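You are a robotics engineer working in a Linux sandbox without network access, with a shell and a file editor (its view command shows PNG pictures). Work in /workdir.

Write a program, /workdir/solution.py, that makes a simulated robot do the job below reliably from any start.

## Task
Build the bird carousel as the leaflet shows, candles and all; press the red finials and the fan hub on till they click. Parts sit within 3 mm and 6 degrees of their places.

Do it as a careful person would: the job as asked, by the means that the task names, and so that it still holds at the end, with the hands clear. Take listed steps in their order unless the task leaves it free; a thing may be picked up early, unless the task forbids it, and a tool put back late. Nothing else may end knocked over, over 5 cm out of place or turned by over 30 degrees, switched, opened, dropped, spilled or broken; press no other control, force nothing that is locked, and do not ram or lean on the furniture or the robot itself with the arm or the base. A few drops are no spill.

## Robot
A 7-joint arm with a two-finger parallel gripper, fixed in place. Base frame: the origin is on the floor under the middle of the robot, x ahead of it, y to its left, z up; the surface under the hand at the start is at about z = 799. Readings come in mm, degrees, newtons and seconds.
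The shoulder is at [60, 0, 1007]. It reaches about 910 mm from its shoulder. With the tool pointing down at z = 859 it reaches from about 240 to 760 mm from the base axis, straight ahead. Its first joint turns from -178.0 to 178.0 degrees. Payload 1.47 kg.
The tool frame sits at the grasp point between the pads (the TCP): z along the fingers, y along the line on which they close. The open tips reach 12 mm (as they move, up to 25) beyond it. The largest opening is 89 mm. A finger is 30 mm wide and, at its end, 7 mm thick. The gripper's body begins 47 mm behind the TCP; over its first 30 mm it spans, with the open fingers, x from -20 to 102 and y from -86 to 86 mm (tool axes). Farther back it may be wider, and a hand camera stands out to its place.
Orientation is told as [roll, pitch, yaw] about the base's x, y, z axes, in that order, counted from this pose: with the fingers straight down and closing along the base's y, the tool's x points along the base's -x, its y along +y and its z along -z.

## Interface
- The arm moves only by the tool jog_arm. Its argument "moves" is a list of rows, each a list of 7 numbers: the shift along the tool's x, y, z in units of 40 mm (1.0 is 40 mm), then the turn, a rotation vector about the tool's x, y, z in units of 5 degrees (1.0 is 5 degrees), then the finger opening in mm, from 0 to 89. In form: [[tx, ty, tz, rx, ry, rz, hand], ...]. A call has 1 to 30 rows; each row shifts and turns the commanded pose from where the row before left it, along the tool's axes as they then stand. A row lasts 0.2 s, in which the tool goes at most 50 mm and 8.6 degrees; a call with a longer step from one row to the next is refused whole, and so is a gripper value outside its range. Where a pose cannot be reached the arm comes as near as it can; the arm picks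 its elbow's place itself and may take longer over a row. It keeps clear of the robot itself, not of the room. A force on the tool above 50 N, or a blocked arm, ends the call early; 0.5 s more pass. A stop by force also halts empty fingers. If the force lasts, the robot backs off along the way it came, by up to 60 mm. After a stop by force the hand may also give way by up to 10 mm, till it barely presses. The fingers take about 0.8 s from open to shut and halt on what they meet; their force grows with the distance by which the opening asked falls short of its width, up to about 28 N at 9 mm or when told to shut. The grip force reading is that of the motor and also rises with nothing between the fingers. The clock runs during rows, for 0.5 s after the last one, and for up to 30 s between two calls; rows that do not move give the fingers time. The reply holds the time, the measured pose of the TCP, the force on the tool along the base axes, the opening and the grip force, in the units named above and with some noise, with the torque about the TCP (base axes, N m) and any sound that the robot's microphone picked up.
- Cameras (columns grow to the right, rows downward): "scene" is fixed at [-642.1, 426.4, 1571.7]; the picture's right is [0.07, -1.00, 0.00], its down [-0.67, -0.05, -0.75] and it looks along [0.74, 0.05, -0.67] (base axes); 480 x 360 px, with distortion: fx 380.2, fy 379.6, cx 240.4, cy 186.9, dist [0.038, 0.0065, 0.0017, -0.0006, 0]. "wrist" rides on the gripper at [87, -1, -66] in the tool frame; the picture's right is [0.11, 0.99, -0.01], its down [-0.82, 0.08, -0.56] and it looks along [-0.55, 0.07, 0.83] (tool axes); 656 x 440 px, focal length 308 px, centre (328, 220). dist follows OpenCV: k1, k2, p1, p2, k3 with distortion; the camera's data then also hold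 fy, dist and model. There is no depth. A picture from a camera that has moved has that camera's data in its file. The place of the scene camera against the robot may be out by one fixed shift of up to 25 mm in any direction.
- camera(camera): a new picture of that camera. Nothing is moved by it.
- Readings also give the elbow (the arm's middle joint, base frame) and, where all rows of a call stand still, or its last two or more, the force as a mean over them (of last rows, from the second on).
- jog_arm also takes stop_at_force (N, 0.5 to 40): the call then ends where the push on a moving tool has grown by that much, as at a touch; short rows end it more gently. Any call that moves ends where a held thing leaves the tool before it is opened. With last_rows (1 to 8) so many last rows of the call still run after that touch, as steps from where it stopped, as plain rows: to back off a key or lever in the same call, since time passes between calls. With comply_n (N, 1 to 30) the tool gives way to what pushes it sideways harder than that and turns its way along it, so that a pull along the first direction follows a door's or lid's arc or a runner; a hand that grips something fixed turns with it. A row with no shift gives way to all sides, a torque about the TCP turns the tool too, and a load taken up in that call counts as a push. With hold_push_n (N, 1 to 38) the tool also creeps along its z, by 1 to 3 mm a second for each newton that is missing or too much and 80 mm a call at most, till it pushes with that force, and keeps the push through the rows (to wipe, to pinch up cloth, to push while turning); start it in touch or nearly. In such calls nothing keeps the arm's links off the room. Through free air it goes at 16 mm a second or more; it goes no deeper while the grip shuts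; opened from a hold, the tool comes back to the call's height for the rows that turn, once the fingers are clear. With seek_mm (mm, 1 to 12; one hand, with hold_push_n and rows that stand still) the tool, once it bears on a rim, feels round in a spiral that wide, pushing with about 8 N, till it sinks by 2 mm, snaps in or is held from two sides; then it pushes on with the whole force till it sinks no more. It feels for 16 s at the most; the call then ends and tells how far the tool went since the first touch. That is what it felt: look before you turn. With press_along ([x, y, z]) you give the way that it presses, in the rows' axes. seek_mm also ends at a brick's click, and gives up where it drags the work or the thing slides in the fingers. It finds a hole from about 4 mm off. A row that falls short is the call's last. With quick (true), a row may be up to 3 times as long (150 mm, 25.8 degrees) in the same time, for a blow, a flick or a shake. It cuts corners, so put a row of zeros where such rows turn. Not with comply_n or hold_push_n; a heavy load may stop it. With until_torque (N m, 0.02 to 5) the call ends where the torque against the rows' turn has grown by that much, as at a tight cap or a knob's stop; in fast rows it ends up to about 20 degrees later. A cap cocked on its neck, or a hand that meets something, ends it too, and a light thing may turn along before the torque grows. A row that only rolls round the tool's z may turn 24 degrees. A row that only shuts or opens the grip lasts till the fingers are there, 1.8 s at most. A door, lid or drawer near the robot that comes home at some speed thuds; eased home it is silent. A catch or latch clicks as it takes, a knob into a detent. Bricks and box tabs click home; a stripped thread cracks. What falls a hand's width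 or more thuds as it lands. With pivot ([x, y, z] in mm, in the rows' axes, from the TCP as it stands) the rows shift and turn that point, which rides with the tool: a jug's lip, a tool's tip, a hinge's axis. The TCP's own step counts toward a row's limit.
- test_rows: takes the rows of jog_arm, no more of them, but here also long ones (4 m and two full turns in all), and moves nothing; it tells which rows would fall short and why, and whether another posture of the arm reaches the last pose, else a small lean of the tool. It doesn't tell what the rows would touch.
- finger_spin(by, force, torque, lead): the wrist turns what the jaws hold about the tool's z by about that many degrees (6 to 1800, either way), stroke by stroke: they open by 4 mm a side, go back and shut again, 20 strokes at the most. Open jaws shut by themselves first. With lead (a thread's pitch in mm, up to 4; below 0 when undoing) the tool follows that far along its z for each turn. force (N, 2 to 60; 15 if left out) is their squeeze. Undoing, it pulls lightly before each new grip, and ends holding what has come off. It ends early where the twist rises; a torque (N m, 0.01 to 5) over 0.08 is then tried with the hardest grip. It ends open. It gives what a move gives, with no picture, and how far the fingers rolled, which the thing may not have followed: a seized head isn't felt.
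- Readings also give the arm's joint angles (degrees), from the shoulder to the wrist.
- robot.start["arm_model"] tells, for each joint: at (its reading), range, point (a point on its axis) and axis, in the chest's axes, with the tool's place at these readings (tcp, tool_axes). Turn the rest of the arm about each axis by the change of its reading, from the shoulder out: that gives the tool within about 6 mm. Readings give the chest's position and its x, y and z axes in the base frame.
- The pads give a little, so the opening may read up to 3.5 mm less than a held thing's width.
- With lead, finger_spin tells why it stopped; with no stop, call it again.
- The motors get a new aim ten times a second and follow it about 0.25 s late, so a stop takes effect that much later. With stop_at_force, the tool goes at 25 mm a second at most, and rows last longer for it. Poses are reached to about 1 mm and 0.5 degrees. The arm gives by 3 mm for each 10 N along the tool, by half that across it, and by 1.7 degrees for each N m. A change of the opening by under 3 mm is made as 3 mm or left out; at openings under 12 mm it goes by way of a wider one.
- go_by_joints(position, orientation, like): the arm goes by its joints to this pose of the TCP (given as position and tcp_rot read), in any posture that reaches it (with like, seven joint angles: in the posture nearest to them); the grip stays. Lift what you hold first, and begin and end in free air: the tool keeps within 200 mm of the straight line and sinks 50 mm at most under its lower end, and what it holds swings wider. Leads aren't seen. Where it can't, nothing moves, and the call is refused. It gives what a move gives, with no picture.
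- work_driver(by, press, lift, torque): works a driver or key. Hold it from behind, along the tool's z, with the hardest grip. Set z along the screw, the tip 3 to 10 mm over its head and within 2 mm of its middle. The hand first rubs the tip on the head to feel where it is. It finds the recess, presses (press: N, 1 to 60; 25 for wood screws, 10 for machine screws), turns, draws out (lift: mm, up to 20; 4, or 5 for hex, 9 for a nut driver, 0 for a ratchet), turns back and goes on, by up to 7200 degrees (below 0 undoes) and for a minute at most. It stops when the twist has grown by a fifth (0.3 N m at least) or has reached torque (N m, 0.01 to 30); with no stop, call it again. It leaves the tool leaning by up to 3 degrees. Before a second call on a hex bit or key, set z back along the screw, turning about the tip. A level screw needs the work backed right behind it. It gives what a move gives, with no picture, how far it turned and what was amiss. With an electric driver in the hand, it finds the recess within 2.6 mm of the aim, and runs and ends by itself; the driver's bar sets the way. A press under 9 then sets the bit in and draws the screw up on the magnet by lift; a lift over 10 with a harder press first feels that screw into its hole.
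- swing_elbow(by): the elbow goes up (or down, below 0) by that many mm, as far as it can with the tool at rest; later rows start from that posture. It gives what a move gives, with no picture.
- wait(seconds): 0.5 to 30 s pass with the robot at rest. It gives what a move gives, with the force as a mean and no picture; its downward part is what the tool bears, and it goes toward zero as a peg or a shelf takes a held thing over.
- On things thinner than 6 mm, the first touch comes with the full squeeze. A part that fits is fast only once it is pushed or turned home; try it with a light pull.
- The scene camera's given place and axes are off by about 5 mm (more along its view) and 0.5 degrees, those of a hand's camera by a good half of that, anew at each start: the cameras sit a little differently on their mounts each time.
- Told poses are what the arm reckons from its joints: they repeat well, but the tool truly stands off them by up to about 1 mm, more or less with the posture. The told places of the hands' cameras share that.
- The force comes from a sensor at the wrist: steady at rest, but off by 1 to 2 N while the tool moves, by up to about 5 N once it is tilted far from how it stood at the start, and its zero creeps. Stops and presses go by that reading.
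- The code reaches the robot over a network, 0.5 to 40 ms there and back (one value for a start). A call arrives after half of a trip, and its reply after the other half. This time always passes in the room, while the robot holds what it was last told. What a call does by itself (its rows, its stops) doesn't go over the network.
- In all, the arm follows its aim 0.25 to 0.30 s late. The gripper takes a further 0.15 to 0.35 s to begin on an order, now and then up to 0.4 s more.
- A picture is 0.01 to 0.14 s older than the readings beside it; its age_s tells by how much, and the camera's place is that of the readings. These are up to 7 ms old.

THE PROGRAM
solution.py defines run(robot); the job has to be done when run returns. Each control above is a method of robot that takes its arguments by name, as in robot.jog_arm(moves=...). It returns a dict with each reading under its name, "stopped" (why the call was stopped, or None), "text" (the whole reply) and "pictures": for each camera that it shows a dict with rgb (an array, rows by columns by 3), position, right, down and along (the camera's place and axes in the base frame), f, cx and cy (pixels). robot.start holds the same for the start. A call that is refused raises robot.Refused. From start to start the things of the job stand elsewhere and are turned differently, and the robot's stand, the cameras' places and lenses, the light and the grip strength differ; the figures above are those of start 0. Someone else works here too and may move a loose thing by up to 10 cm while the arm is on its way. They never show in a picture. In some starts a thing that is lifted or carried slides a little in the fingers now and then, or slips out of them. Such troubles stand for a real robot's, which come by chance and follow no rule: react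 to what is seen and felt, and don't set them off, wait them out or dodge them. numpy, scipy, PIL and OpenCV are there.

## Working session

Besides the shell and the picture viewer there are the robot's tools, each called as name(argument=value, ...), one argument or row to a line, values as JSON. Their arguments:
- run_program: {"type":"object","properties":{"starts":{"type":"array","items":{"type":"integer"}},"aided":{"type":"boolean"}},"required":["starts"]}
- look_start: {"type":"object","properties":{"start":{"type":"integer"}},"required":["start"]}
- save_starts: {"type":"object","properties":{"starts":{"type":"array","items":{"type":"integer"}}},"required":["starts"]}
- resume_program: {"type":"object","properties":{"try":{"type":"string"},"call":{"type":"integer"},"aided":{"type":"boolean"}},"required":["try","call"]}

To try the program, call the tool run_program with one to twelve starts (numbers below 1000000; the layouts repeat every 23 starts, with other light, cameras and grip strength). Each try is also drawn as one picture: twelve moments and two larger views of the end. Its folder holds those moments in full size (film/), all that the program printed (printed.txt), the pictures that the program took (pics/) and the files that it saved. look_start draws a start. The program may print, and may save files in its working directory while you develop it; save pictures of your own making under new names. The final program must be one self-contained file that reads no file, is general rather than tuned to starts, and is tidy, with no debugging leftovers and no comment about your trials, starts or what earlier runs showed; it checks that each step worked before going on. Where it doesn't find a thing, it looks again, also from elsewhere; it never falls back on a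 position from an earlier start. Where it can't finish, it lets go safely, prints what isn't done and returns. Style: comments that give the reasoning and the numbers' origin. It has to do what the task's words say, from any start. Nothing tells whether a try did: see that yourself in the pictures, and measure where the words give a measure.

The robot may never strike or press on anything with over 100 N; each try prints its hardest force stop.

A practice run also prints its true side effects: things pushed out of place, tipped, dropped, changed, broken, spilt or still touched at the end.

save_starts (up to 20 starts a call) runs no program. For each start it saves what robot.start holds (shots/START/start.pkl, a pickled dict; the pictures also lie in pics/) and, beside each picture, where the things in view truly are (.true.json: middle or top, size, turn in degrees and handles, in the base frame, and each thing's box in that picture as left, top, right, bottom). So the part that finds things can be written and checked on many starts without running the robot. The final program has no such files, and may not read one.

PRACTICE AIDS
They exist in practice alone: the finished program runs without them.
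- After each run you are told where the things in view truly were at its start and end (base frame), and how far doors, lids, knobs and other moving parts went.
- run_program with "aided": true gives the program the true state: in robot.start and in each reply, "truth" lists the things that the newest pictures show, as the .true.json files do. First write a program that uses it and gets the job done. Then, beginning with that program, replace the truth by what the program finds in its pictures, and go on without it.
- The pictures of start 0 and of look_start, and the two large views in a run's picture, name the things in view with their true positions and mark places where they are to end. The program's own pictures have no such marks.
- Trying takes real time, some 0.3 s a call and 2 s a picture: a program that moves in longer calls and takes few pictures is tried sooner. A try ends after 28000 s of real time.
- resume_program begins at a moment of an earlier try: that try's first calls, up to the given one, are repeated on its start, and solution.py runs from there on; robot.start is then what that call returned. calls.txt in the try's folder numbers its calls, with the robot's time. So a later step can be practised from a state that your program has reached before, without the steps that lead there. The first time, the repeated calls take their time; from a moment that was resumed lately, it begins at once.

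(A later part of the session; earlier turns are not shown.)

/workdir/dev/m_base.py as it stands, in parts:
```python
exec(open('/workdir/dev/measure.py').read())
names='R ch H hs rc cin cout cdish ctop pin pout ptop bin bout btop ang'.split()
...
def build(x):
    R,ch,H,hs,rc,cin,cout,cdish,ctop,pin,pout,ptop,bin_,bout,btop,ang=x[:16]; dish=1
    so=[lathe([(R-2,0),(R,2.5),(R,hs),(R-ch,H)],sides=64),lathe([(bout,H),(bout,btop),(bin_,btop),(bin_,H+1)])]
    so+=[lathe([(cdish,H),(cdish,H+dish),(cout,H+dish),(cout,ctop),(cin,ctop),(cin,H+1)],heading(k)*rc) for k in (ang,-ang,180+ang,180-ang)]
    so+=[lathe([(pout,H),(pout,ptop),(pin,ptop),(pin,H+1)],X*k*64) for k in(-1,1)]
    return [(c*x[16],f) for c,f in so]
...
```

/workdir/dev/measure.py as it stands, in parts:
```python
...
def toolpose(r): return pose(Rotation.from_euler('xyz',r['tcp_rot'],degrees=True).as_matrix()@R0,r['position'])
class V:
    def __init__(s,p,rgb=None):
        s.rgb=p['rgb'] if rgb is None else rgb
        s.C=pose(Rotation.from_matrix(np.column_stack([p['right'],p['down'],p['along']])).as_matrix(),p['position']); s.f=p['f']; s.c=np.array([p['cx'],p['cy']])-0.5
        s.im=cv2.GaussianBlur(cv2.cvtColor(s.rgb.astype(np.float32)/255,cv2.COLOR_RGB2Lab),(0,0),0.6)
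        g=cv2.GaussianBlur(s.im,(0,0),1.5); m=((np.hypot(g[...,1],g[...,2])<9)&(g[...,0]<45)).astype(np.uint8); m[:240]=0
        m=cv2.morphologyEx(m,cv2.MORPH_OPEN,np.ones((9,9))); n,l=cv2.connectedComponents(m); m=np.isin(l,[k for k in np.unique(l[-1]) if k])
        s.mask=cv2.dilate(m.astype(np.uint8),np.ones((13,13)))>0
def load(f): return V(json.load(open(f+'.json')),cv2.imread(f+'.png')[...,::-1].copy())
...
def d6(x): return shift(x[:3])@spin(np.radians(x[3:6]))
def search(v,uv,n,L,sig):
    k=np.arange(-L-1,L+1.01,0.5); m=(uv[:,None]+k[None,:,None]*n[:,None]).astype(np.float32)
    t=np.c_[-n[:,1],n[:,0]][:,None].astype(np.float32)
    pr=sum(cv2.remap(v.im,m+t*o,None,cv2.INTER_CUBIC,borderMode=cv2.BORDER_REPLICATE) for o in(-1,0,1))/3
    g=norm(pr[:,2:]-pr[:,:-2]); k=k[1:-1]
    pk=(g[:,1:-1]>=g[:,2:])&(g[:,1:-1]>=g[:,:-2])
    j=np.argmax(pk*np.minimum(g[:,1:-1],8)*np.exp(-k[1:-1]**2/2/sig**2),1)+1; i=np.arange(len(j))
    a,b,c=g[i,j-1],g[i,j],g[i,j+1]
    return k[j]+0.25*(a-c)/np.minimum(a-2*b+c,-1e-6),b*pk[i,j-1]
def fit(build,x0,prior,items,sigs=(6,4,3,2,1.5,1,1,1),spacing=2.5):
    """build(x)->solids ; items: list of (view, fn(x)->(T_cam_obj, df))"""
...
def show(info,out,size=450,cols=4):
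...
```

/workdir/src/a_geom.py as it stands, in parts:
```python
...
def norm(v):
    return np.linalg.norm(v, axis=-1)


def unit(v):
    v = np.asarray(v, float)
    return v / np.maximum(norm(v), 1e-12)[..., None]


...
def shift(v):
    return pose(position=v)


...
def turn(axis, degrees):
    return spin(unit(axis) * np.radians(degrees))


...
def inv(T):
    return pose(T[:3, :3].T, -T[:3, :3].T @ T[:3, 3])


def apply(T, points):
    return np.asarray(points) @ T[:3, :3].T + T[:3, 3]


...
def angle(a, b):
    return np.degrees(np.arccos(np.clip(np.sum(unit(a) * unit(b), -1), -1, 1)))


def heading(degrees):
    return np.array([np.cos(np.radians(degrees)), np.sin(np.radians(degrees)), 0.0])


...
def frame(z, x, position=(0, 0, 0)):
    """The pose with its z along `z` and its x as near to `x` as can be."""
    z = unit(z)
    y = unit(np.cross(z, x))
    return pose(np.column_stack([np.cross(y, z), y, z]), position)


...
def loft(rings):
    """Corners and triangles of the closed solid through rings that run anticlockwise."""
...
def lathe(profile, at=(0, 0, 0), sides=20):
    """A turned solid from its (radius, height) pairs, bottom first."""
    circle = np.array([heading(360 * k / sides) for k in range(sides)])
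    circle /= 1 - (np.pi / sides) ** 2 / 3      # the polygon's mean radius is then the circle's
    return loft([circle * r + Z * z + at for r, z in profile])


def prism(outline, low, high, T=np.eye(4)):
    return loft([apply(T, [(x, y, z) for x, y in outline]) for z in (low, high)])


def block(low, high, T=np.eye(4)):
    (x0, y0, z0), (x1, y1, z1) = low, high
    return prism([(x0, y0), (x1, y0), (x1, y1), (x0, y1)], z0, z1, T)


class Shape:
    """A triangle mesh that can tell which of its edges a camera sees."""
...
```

View /workdir/tmp/m.png

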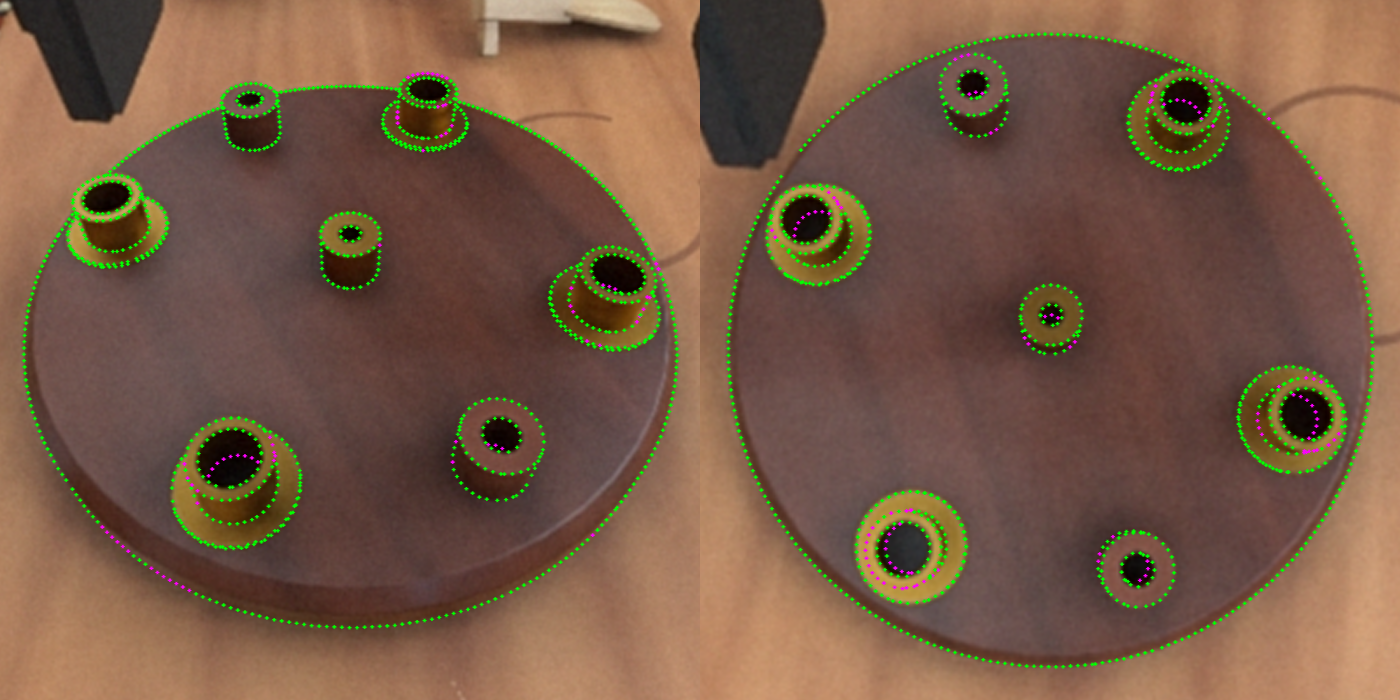

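```bash
cd /workdir; python3 - <<'E'
s=open('dev/measure.py').read()
s=s.replace("        g=cv2.GaussianBlur(s.im","        s.lin=cv2.GaussianBlur((s.rgb.astype(np.float32)/255)**2.2,(0,0),0.6)\n        g=cv2.GaussianBlur(s.im")
s=s.replace("""    a,b,c=g[i,j-1],g[i,j],g[i,j+1]
    return k[j]+0.25*(a-c)/np.minimum(a-2*b+c,-1e-6),b*pk[i,j-1]""","""    st=g[i,j]*pk[i,j-1]
    pr=sum(cv2.remap(v.lin,m+t*o,None,cv2.INTER_CUBIC,borderMode=cv2.BORDER_REPLICATE) for o in(-1,0,1))/3
    g=norm(pr[:,2:]-pr[:,:-2])
    for _ in range(2): j=np.clip(j+np.argmax(np.c_[g[i,j-1],g[i,j],g[i,j+1]],1)-1,1,len(k)-2)
    a,b,c=g[i,j-1],g[i,j],g[i,j+1]
    return k[j]+np.clip(0.25*(a-c)/np.minimum(a-2*b+c,-1e-9),-.5,.5),st""")
open('dev/measure.py','w').write(s)
E
python3 dev/m_base.py | grep "'R'"
cat > dev/m_parts.py <<'E'
exec(open('/workdir/dev/measure.py').read())
HE=d6([0.7,-3.8,-2.3,0.08,0.07,0.06]); S=0.931
def ld(n):
    v=load(f'runs/005_start0/pics/{n:03d}_wrist'); v.C=v.C@HE; return v
def run(name,build,p0,pp,insts,sigs=(5,4,3,2,2,1.5,1.5,1,1,1,1)):
    n=len(p0); x=np.r_[p0,np.zeros(6*len(insts))]; items=[]
    for i,(T,pr,views) in enumerate(insts):
        for k in views:
            v=ld(k) if isinstance(k,int) else k
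            items.append((v,(lambda v,T,i:lambda x:(inv(v.C)@T@d6(x[n+6*i:n+6*i+6]),0))(v,T,i)))
    b=lambda x:[(c*S,f) for c,f in build(x[:n])]
    pr=np.concatenate([np.zeros(n)]+[p for _,p,_ in insts])
    x,info=fit(b,x,pr,items,(6,5,4,3),1.5); pr[:n]=pp
    x,info=fit(b,x,pr,items,sigs[2:],1.5)
    print(name,x[:n])
    for i,(T,_,_) in enumerate(insts):
        T=T@d6(x[n+6*i:n+6*i+6]); print('   ',T[:3,3],Rotation.from_matrix(T[:3,:3]).as_euler('xyz',degrees=True))
    return info
up=[5,5,2,0,0,5]; rnd=[5,5,1,0,0,0]; fr=[5,5,5,8,8,8]
def finial(p): return [lathe([(p[0],14),(p[0],0),(p[1],0),(p[2],6),(p[3],p[4]),(p[5],20),(.4,p[6])])]
def vane(p):
    L,w,h,x0,pw,pl,pitch,zc,xs=p[:9]; o=p[9:]
    half=[(xs,o[0]),(50,o[1]),(60,o[2]),(68,o[3]),(72,o[4]),(o[5],17),(o[6],13),(o[7],7),(o[8],2)]
    out=[(x,-y) for x,y in half]+half[::-1]
    return [block((-x0,-w,0),(L,w,h)),block((-pw,-pw,-pl),(pw,pw,0)),prism(out,-o[9],o[9],shift(Z*zc)@turn(X,pitch))]
XS=np.array([-21,-16,-10,-4,2,7,11,15,18,22.])
def bird(p):
    lo,hi,w=p[:10],p[10:20],p[20:30]; xs=XS.copy(); xs[0]=p[32]; xs[-1]=p[33]
    a=np.radians(np.arange(0,360,22.5))
    return [loft([np.c_[np.full(16,x),ww*np.cos(a),(l+h)/2+(h-l)/2*np.sin(a)] for x,l,h,ww in zip(xs,lo,hi,w)]),lathe([(p[30],0),(p[30],p[31])])]
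def hub(p):
    R,H,rh,hw=p
    return [lathe([(R,0),(R,H)],sides=32)]+[block((rh-hw,-hw,H-.01),(rh+hw,hw,H+.01),turn(Z,60*k)) for k in range(6)]
def bridge(p):
    L,w,H,r1,r0,d=p
    return [block((-L,-w,0),(L,w,H))]+[lathe([(r,H-.01),(r,H+.01)],X*x) for x,r in((-d,r1),(0,r0),(d,r1))]
def table(p):
    R,z0,z1,r1,r2,zk0,rk,zk1,zk2,zk3,rs,zc0,zc1,rc,top,pd,pr,pt=p
    return [lathe([(2.5,0),(2.5,z0),(R,z0),(R,z1),(r1,z1),(r2,z1+8),(r2,zk0),(rk,zk1),(rk,zk2),(rs,zk3),(rs,zc0),(rc,zc0),(rc,zc1),(rs,zc1),(rs,top-1.2),(rs-1.2,top)],sides=40)]+[lathe([(pr,z1),(pr,pt)],Y*k*pd,10) for k in(-1,1)]
if __name__=='__main__':
  I=[]
  def lying(c,d): return frame(d,Z,np.array(c)-unit(d)*10.5)
  I+=run('finial',finial,[4,9.5,9.5,8.5,15,4,23],1,[(lying([370,154,808],heading(-95)),[5,5,5,20,20,0],[64,68,74]),(lying([434,-52,808],heading(80)),[5,5,5,20,20,0],[79,83,88,93,98,103,107])])[2:6]
  I+=run('vane',vane,[37,4.75,12,3.5,2.5,12,32,6,35, 6,11.5,16,19.3,20,75,76.5,78,78.6,1],1,[(shift([22,454,816]-heading(138)*35)@turn(Z,138),up,[14,19,29]),(shift([146,434,816]-heading(-42)*35)@turn(Z,-42),up,[24,39,49,54]),
     (shift([77,362,814])@turn(Y,-9)@turn(X,25)@shift([-35,0,-3]),fr,[14,19,24,29,34]),(shift([223,432,805])@turn(Z,61)@turn(Y,11)@turn(X,35)@shift([-35,0,-3]),fr,[24,39,44,49,54,59])])[-9:-1]
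  I+=run('bird',bird,[27,21,16,13,13,15,20,28,32,34, 30,29,28,28.5,31,35.5,38.5,38.5,37,35, 2.5,4,6.5,8,8.3,7,5.5,4,2.3,.3,7.3,14,-21,22],1,[(shift([497,-47,799])@turn(Z,-32),up,[79,83,88,93,98,103]),(shift([595,49,799])@turn(Z,48),up,[93,112])])[2:6]
  show(I,'tmp/m.png',400); I=[]
  I+=run('hub',hub,[24,18,16.5,3],1,[(shift([471,24,799])@turn(Z,-149),up,[79,83,88,93,103])])[-2:]
  I+=run('bridge',bridge,[79,11,11,4.4,4.4,64],1,[(shift([371,41,799])@turn(Z,-43),up,[68,74,79,103,107])])[-2:]
  I+=run('table',table,[42,14,21,7,5.3,52,7.3,58,68,72,3.2,135,138,4,151.5,27,2,30],2,[(shift([662,262,799])@turn(Z,67),[5,5,0,0,0,5],[117,122,112,88])])
  show(I,'tmp/m1.png',450)
E
python3 dev/m_parts.py
```

```text
{'R': 85.66, 'ch': 3.98, 'H': 17.91, 'hs': 12.75, 'rc': 66.01, 'cin': 6.67, 'cout': 8.78, 'cdish': 13.38, 'ctop': 30.81, 'pin': 4.16, 'pout': 8.45, 'ptop': 30.78, 'bin': 3.11, 'bout': 7.47, 'btop': 30.81, 'ang': 49.99} s 0.9318 [256.35 276.77 799.46 -17.55] he [ 0.48 -3.72 -2.44  0.11  0.13  0.01  0.  ]
{'R': 81.81, 'ch': 3.0, 'H': 16.76, 'hs': 16.45, 'rc': 66.02, 'cin': 6.73, 'cout': 8.79, 'cdish': 13.38, 'ctop': 29.59, 'pin': 4.23, 'pout': 8.48, 'ptop': 29.58, 'bin': 3.21, 'bout': 7.48, 'btop': 29.64, 'ang': 50.0} s 0.9711 [334.77 407.23 801.24  -1.03] he [-1.05  3.09  1.26  0.06 -0.15  0.07  0.  ]
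rms [0.86, 0.92, 0.82, 1.12, 0.83, 0.66, 0.88, 1.07, 1.09, 1.02]
rms [0.41, 0.41, 0.3, 0.43, 0.49, 0.31, 0.32, 0.45, 0.45, 0.51]
finial [ 4.17  9.41  9.34  9.01 15.49  6.01 25.02]
    [370.19 165.12 807.98] [  2.17 -89.98  87.17]
    [431.94 -62.45 807.69] [  -1.6   -89.59 -101.6 ]
rms [1.23, 0.97, 1.04, 1.23, 1.1, 1.38, 1.37, 2.4, 2.01, 1.77, 2.32, 1.94, 1.49, 2.26, 1.77, 1.88, 2.02, 1.41]
rms [0.28, 0.32, 0.32, 0.36, 0.31, 0.31, 0.44, 0.79, 0.66, 0.55, 0.5, 0.57, 0.62, 0.68, 0.65, 0.51, 0.78, 0.62]
vane [38.08  4.85 12.18  2.18  2.08 11.62 29.69  6.24 35.05  7.02 13.11 17.07 19.87 18.58 73.95 76.22 78.76 79.92  1.07]
    [ 48.98 429.54 817.56] [  0.     0.   138.34]
    [118.47 457.58 817.11] [  0.     0.   -41.76]
    [ 41.23 367.62 808.88] [34.3  -5.77 -1.36]
    [200.14 404.09 811.11] [41.51 11.42 57.8 ]
rms [0.85, 1.22, 1.18, 0.91, 0.67, 0.96, 0.9, 0.65]
rms [0.28, 0.34, 0.35, 0.33, 0.48, 0.38, 0.32, 0.29]
bird [ 25.88  21.9   17.81  14.91  14.06  16.11  19.97  31.33  33.67  34.49  28.22  28.21  28.15  29.72  31.51  34.21  38.8   38.78  37.61  35.61   2.86   4.2
   5.9    7.82   8.42   7.21   5.78   3.62   2.52   0.6    7.87  13.81 -20.89  22.12]
    [496.23 -47.08 798.82] [  0.     0.   -31.16]
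    [596.26  49.33 797.53] [ 0.   0.  48.5]
rms [0.37, 0.49, 0.36, 0.7, 0.7]
rms [0.19, 0.31, 0.23, 0.25, 0.41]
hub [23.94 18.01 15.99  3.22]
    [470.57  23.92 798.86] [   0.      0.   -148.94]
rms [0.26, 0.5, 0.45, 0.62, 0.34]
rms [0.21, 0.36, 0.27, 0.51, 0.27]
bridge [79.01 11.02 10.82  4.52  4.52 64.02]
    [370.55  41.41 798.95] [  0.     0.   -43.21]
rms [0.8, 0.72, 1.14, 1.32]
rms [0.27, 0.25, 0.33, 0.44]
table [ 41.67  15.46  23.92   7.78   5.27  52.89   6.95  60.39  69.44  72.2    2.94 136.11 138.9    3.71 151.21  28.91   1.86  30.96]
    [661.79 262.22 799.  ] [ 0.    0.   67.19]
```

View /workdir/tmp/m.png

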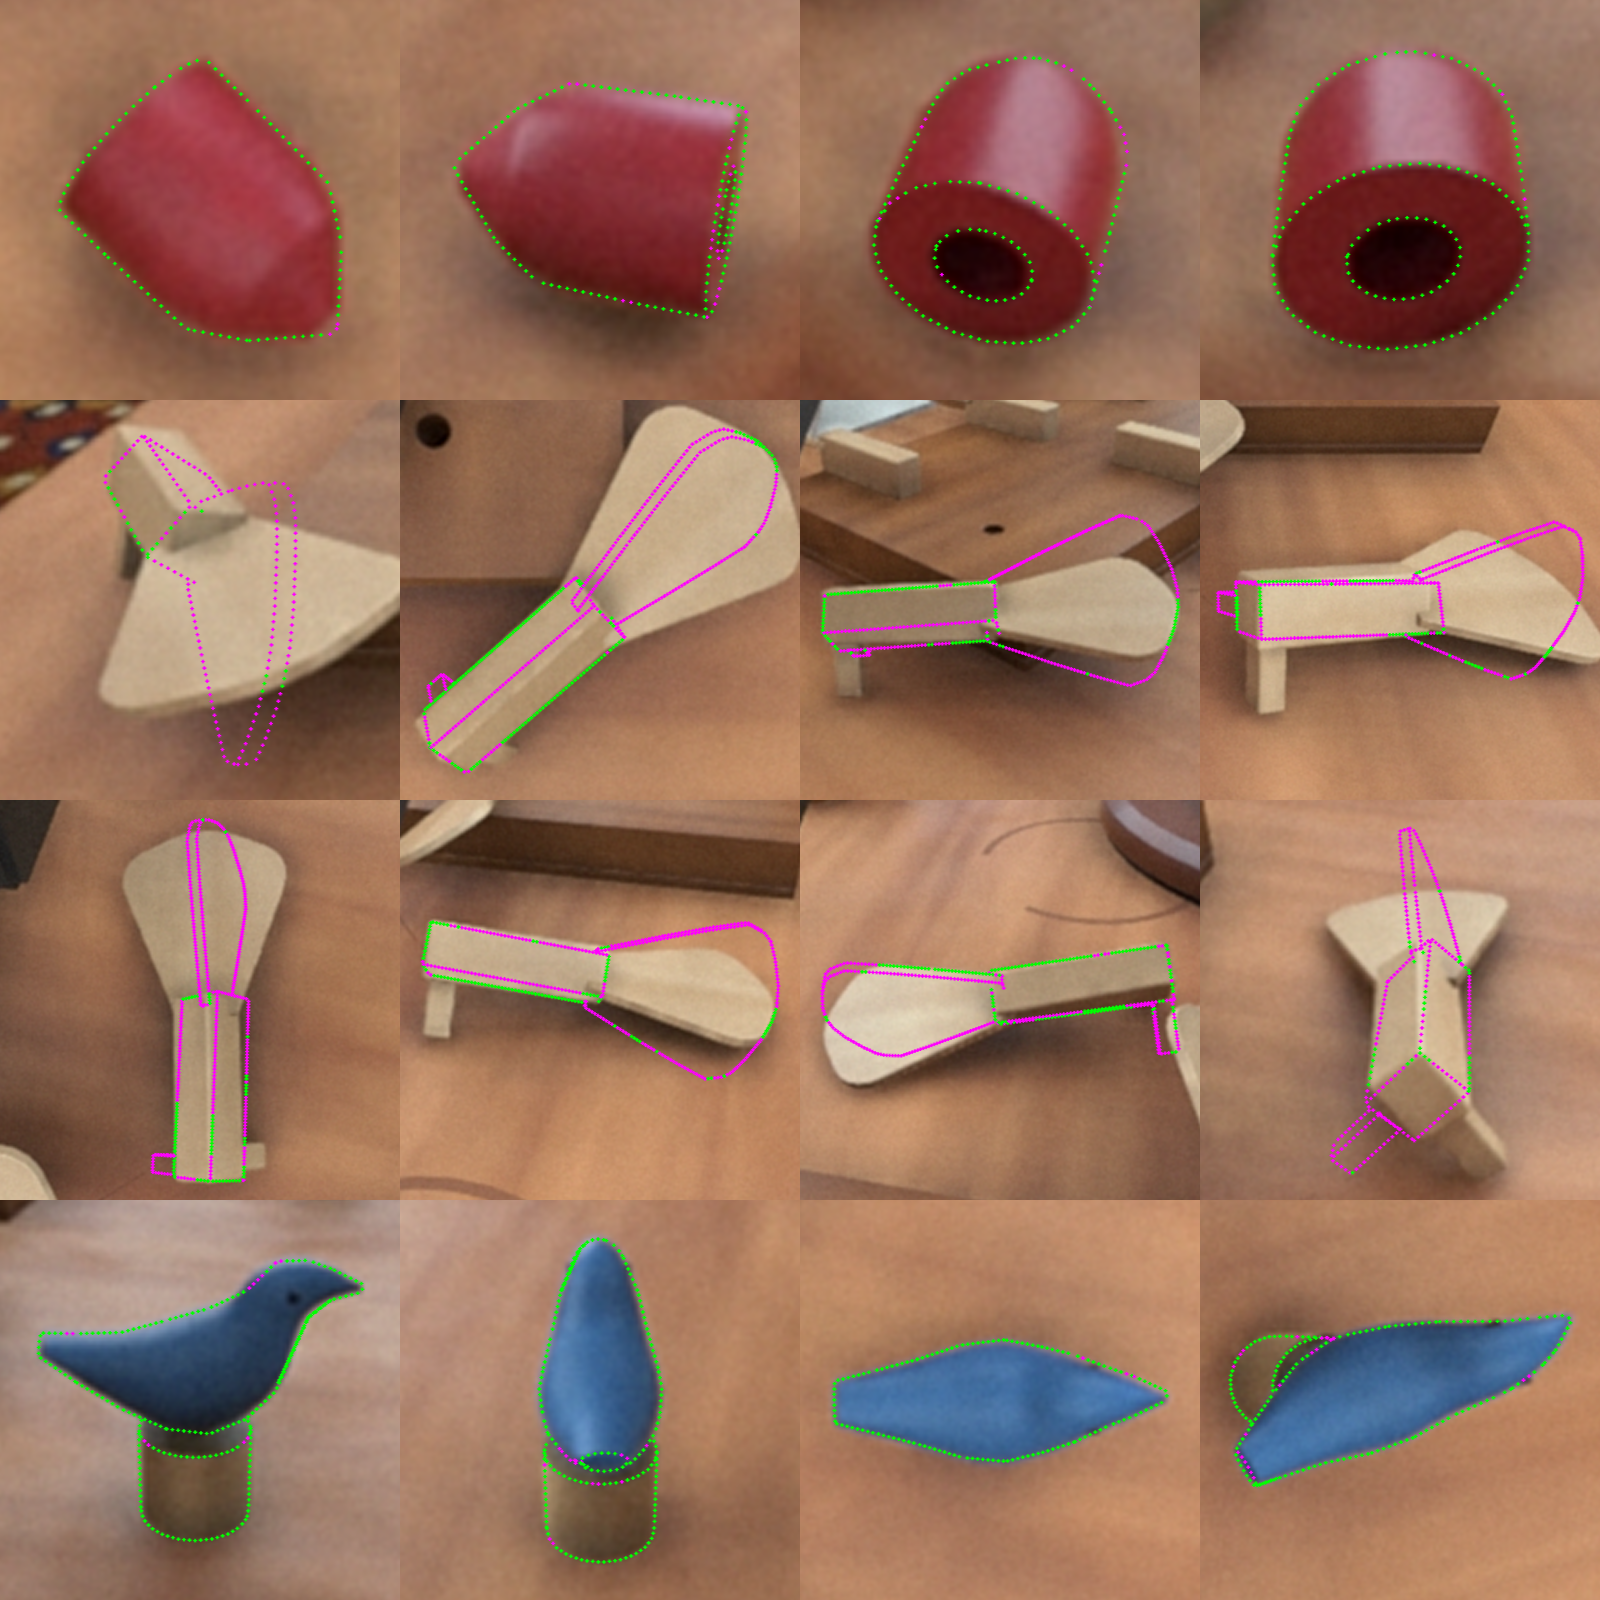

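View /workdir/tmp/m1.png

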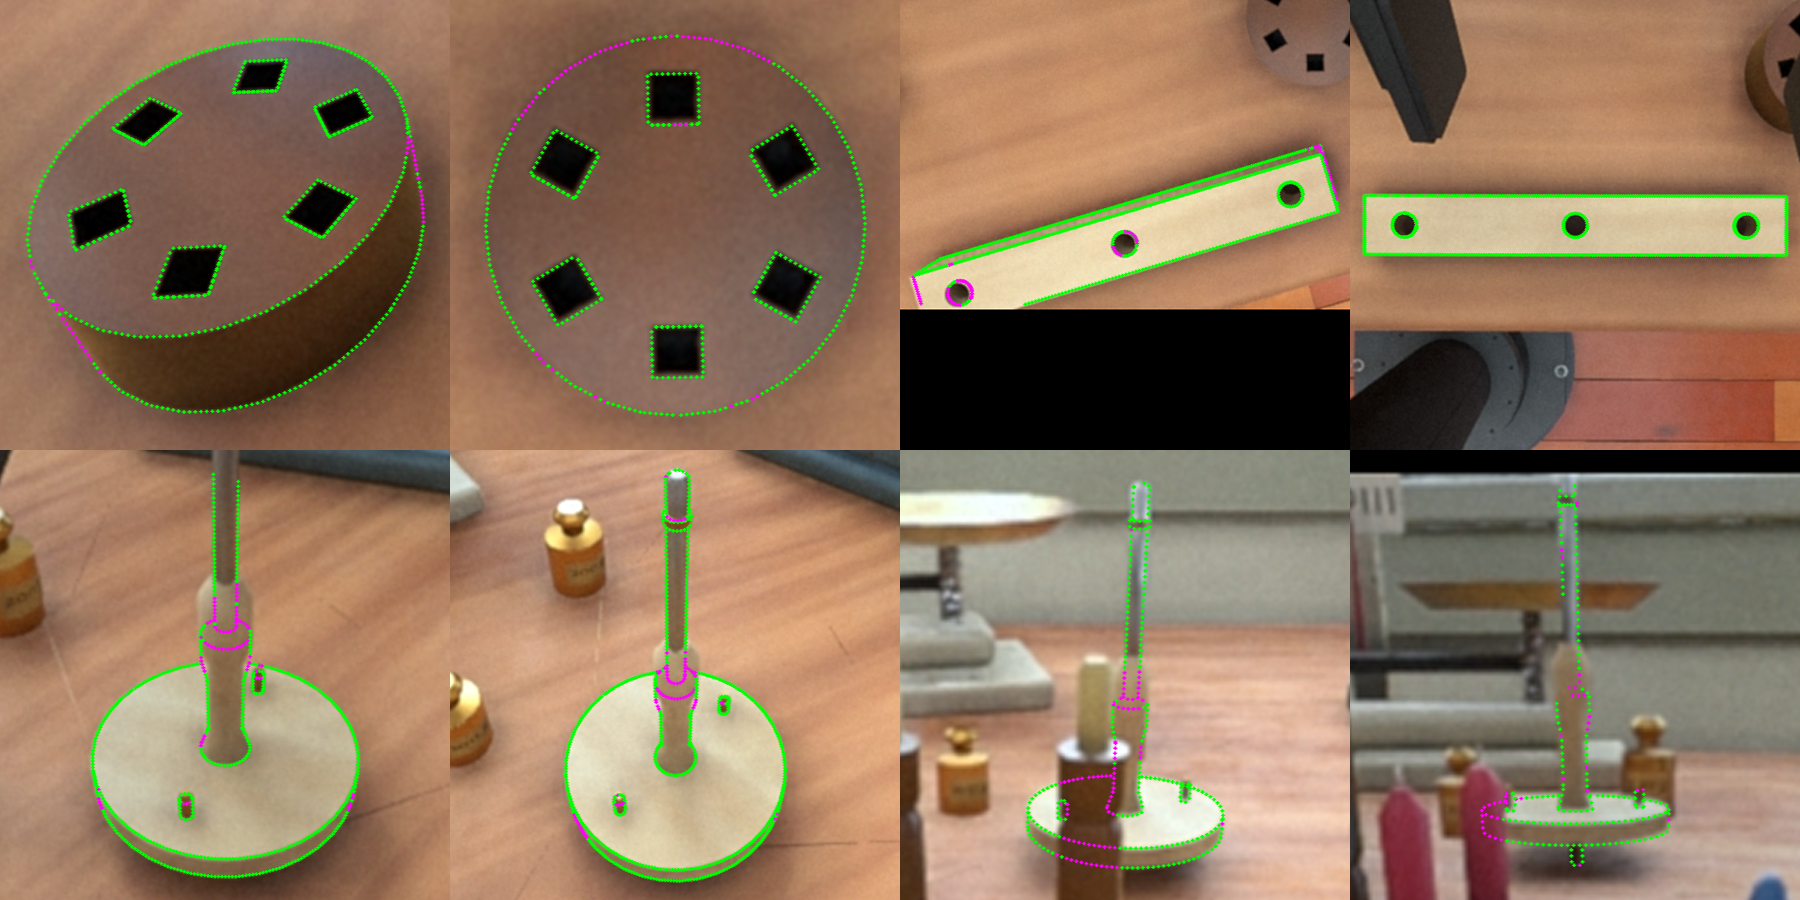

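```bash
cd /workdir; cat > dev/m_parts2.py <<'E'
__name__='x'
exec(open('/workdir/dev/m_parts.py').read())
I=[]
I+=run('vane',vane,[37,4.85,12,3.2,2.8,12,30,6.2,34, 6.5,13.3,17.3,19.7,18.5,73.5,75.5,77.7,78.8,1],1,[(shift([48.2,430.2,817.4])@turn(Z,138),up,[14,19,29]),(shift([119.2,457,817.2])@turn(Z,-42),up,[24,39,49,54]),
     (shift([77,362,814])@turn(Y,-9)@turn(X,-25)@shift([-35,0,-3]),fr,[14,19,24,29,34]),(shift([223,432,805])@turn(Z,61)@turn(Y,11)@turn(X,-35)@shift([-35,0,-3]),fr,[24,39,44,49,54,59])])[-9:-1:2]
def table(p):
    R,z0,z1,r1,r2,zk0,rk,zk1,zk2,zk3,rs,zc0,zc1,rc,top,pd,pr,pt,rp,zf=p
    return [lathe([(rp,0),(rp,z0),(R,z0),(R,z1),(r1,z1),(r2,zf),(r2,zk0),(rk,zk1),(rk,zk2),(4,zk3),(rs,zk3),(rs,zc0),(rc,zc0),(rc,zc1),(rs,zc1),(rs,top-1.2),(rs-1.2,top)],sides=40)]+[lathe([(pr,z1),(pr,pt)],Y*k*pd,10) for k in(-1,1)]
I+=run('table',table,[42,15.5,24,7.8,5.3,58,7.3,66,80,86,3,136,139,3.7,151.5,29,1.86,33,2.7,32],2,[(shift([662,262,799])@turn(Z,67),[5,5,0,0,0,5],[117,88,122,112])])[:2]
def pillar(p):
    R,rp,zs,top,n1,n2,rn,w=p
    return [lathe([(R,12),(R,n1-w),(rn,n1),(R,n1+w),(R,n2-w),(rn,n2),(R,n2+w),(R,zs),(rp,zs),(rp,top-1),(rp-1,top)])]
I+=run('pillar',pillar,[8,3.8,108,127,25,95,6.5,3],2,[(shift([495,187,804]),[3,3,0,0,0,0],[112,68,64]),(shift([525,154,804]),[3,3,0,0,0,0],[112,68])])[:2]
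def candle(p):
    R,z1,r2,z2,top=p
    return [lathe([(R,13),(R,z1),(r2,z2),(.6,z2+.5),(.6,top)])]
I+=run('candle',candle,[6.3,50,2,57,62],2,[(shift([462,158,803]),[3,3,0,0,0,0],[112,74,88]),(shift([521,91,803]),[3,3,0,0,0,0],[79,112,88])])[2:4]
def board(p): return [block((-p[0],-p[1],0),(p[0],p[1],p[2]))]
I+=run('board',board,[110,42,17],5,[(shift([480,171,799])@turn(Z,-48),[3,3,0,0,0,3],[112,68,83,88,74])])[:1]
I+=run('vboard',board,[100,55,18],5,[(shift([106.5,469,799])@turn(Z,48),[3,3,0,0,0,3],[19,24,34,44,14])])[:1]
L=[l for l in pickle.load(open('runs/007_start0/cal.pkl','rb')) if l['tag'][0]=='f']
S=1
for l in L[:6]:
    v=V(l['pic']); v.C=v.C@HE; v.mask[:]=0; g=l['read']['finger_gap']/2
    def fing(p): return [block((-p[0],g+p[4],p[1]-p[3]),(p[0],g+p[2],p[1]),turn(Z,a)) for a in(0,180)]
    i=run(l['tag'],fing,[15,np.interp(g*2,[0,8,15,30,50,70,89],[24.3,25,25.2,24.8,22.8,18.7,12.4]),7,40,0],[2,2,2,0,1],[(toolpose(l['read']),[0,1,0,0,0,0],[v])])
    if l['tag'] in('f89','f15'): I+=i
show(I,'tmp/m.png',420)
E
python3 dev/m_parts2.py | grep -v ^rms
```

```text
vane [35.78  4.82 12.32  4.16  2.78 13.13 29.51  6.19 32.29  7.08 13.97 18.08 19.87 16.91 72.03 74.13 76.8  77.98  0.99]
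    [ 47.45 430.89 817.53] [  0.    0.  138.3]
    [119.93 456.33 817.08] [  0.     0.   -41.85]
    [ 42.75 361.23 811.3 ] [-26.05  -2.11  -0.14]
    [207.31 401.77 810.91] [-34.23  11.78  61.32]
table [ 41.66  15.48  23.96   7.79   5.28  58.49   7.4   66.77  80.99  88.32   2.94 136.21 138.92   3.73 151.24  28.98   1.85  31.59   2.97  31.59]
    [661.77 262.23 799.  ] [ 0.    0.   67.26]
pillar [  7.86   3.8  106.65 126.79  27.08  92.14   6.68   4.69]
    [495.38 187.63 804.  ] [0. 0. 0.]
    [525.06 154.12 804.  ] [0. 0. 0.]
candle [ 6.43 51.46  2.82 56.58 62.93]
    [461.55 157.74 803.  ] [0. 0. 0.]
    [520.28  90.6  803.  ] [0. 0. 0.]
board [112.48  41.93  16.85]
    [479.85 171.14 799.  ] [  0.     0.   -48.34]
vboard [100.02  55.7   19.2 ]
    [105.88 468.74 799.  ] [ 0.    0.   48.25]
f89 [14.72 11.31  8.01 40.    0.21]
    [354.01 385.09 834.7 ] [179.7   0.3  54.1]
f70 [14.65 17.7   7.69 40.    0.03]
    [353.98 384.11 833.2 ] [180.    0.1  54.1]
f50 [14.6  21.81  7.44 40.   -0.03]
    [354.88 384.98 832.7 ] [180.    0.1  54.1]
f30 [14.34 23.96  7.46 40.    0.03]
    [354.65 384.51 832.5 ] [180.    0.   54.1]
f15 [14.95 25.76  7.28 40.    0.15]
    [354.6  384.43 832.8 ] [180.    0.   53.6]
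f8 [14.48 24.51  7.18 40.   -0.05]
    [354.44 385.31 833.3 ] [180.    0.   54.1]
```

View /workdir/tmp/m.png

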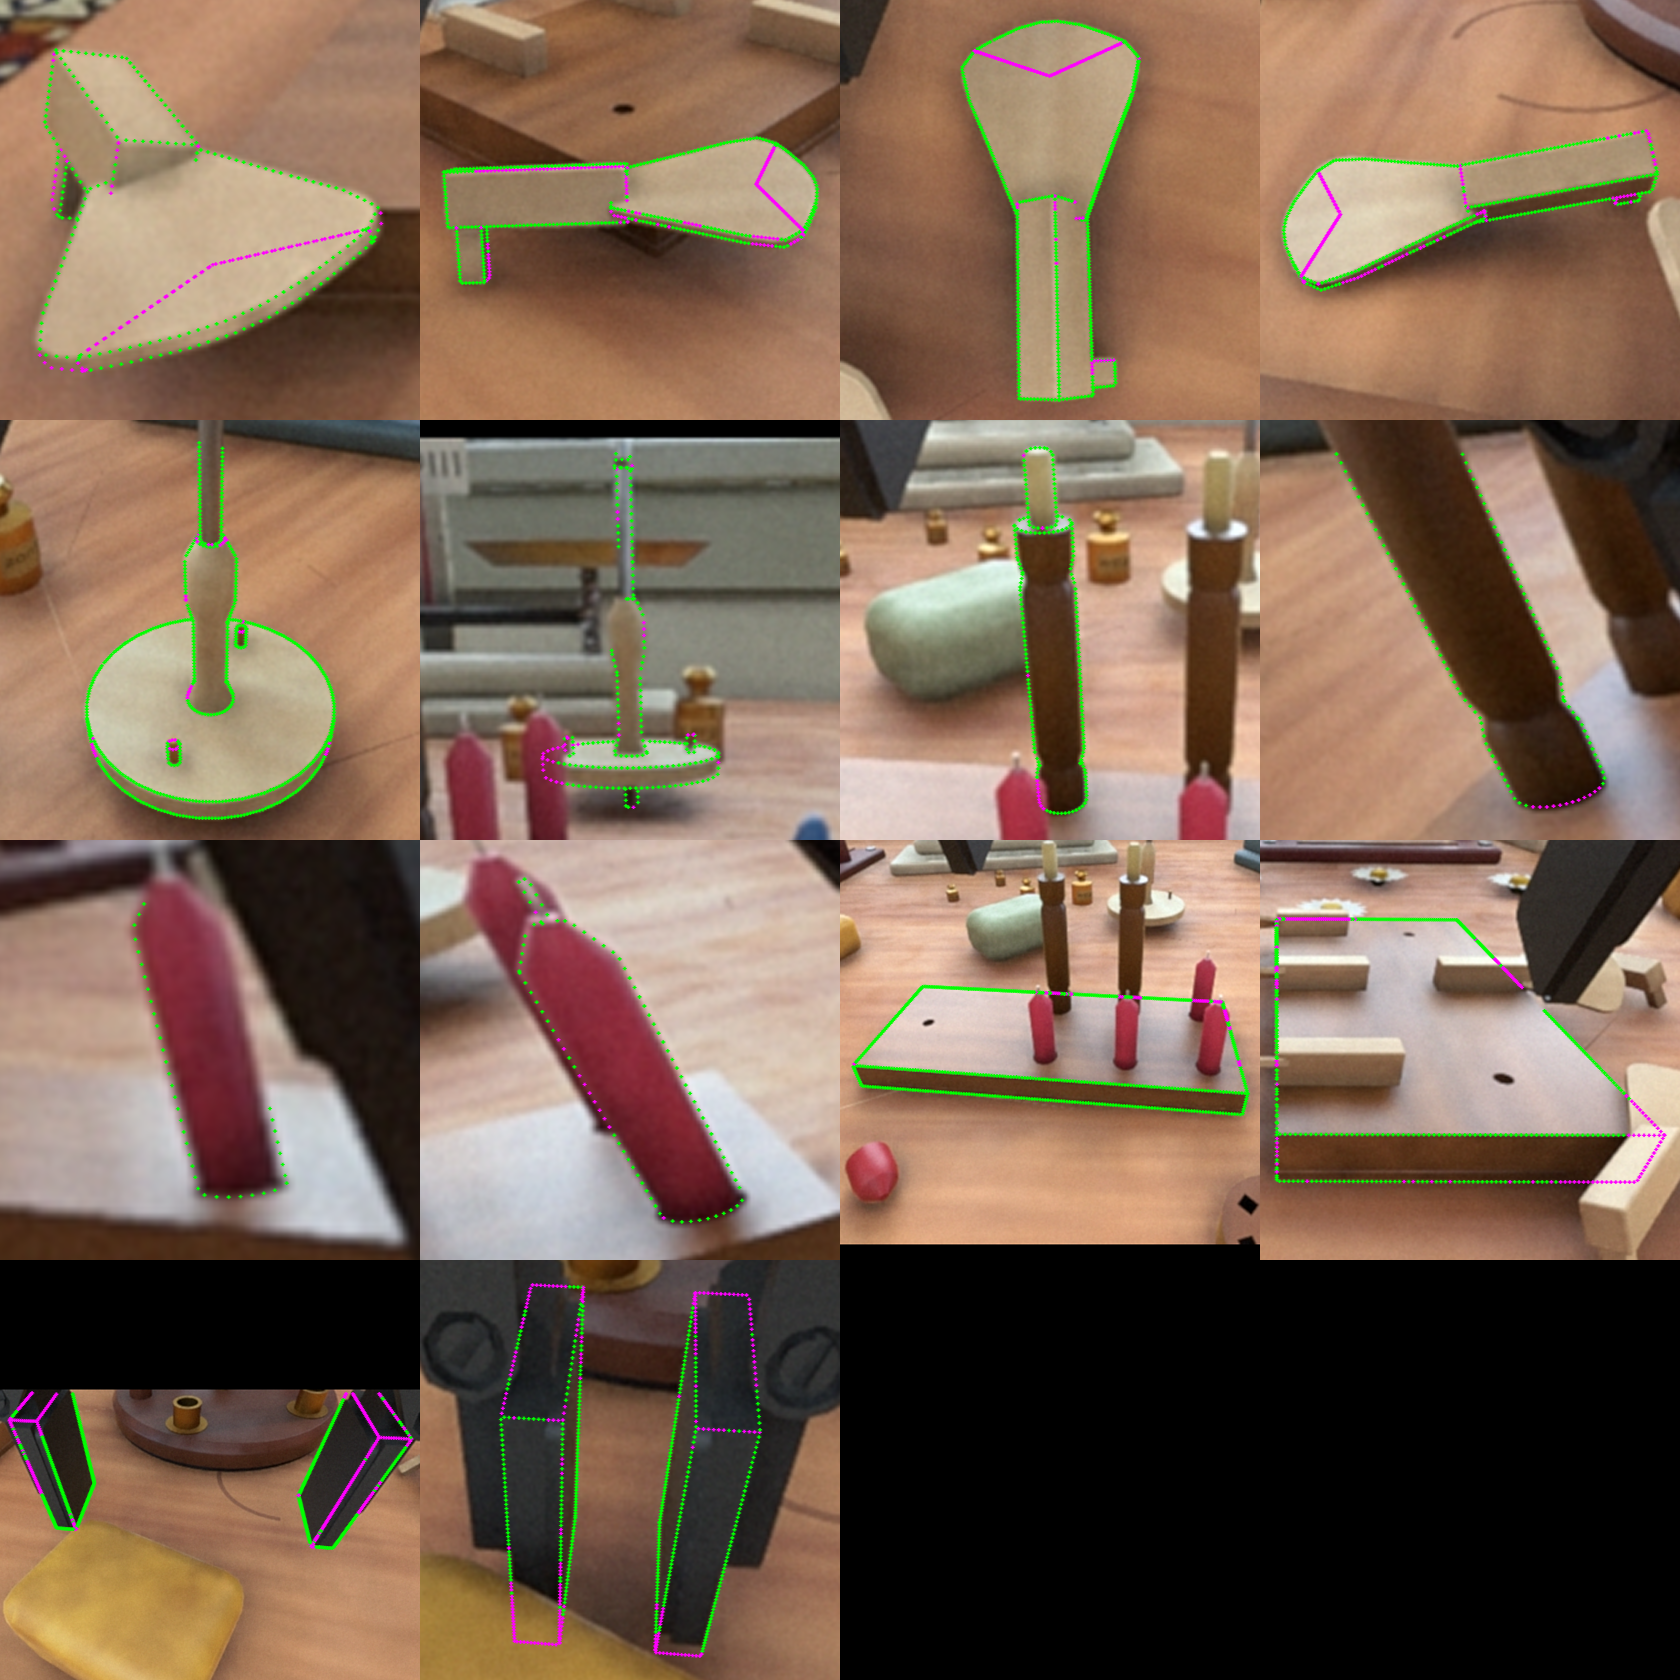

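```bash
cd /workdir
cat > tmp/e.py <<'E'
exec(open('src/a_geom.py').read())
half=[(32.3,7.1),(60,18.1),(67.5,20),(70.3,19.2),(72,16.9),(74.1,13),(76.8,7),(78,2)]
out=[(x,-y) for x,y in half]+half[::-1]
S=Shape([block((-4.1,-4.85,0),(35.8,4.85,12.3)),block((-2.8,-2.8,-13.3),(2.8,2.8,0)),prism(out,-1,1,shift(Z*6.2)@turn(X,29.7))])
a,b,c=S.corners[S.faces.T]; v=np.sum(a*np.cross(b,c),1)/6; com=((a+b+c)/4*v[:,None]).sum(0)/v.sum(); print(com,v.sum(),S.high-S.low)
o=[]
for r in range(-180,180,10):
    e=[(-(apply(turn(Y,p)@turn(X,r),S.corners-com)[:,2]).min(),p) for p in np.arange(-30,30,.5)]; o.append('%d:%.1f/%d'%(r,*min(e)))
print(' '.join(o))
H=ConvexHull(S.corners)
for sim,eq in zip(H.simplices,H.equations):
    n=eq[:3]; h=-(n@com+eq[3]); w=np.linalg.solve((S.corners[sim]-com).T,n*h)
    if w.min()>0: print('tilt %.0f roll %.0f pitch %.0f h %.1f'%(angle(-n,Z),np.degrees(np.arctan2(-n[1],-n[2])),np.degrees(np.arcsin(n[0])),h),w.round(2))
E
python3 tmp/e.py
```

```text
[ 2.86712797e+01 -1.99326248e-15  5.47703602e+00] 7742.576999999998 [82.1        35.73617791 30.27780488]
-180:9.1/-4 -170:10.7/-5 -160:12.0/-7 -150:12.8/-8 -140:13.4/-9 -130:13.6/-9 -120:13.3/-10 -110:12.7/-10 -100:11.9/-10 -90:10.7/-10 -80:10.3/-8 -70:11.1/-3 -60:11.4/1 -50:11.4/6 -40:11.4/10 -30:11.5/13 -20:12.6/12 -10:14.2/10 0:15.2/7 10:16.5/5 20:17.2/3 30:17.5/0 40:17.3/-2 50:16.6/-4 60:15.3/-6 70:13.7/-8 80:11.7/-10 90:10.7/-10 100:10.6/-8 110:10.2/-5 120:9.3/-3 130:8.3/0 140:8.3/0 150:8.3/0 160:8.1/0 170:8.1/0
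tilt 90 roll 90 pitch -10 h 10.6 [0.43 0.54 0.02]
tilt 131 roll 131 pitch 0 h 8.1 [0.64 0.1  0.26]
tilt 81 roll -80 pitch -8 h 10.3 [0.21 0.35 0.43]
tilt 51 roll -50 pitch 6 h 11.4 [0.59 0.24 0.17]
tilt 37 roll -35 pitch 12 h 11.1 [0.6  0.01 0.38]
tilt 38 roll -36 pitch 12 h 11.1 [0.03 0.6  0.37]
tilt 168 roll 168 pitch 0 h 7.7 [0.15 0.55 0.3 ]
tilt 90 roll 180 pitch -90 h 32.8 [0.5  0.45 0.05]
tilt 90 roll 180 pitch 90 h 49.3 [0.19 0.22 0.59]
```

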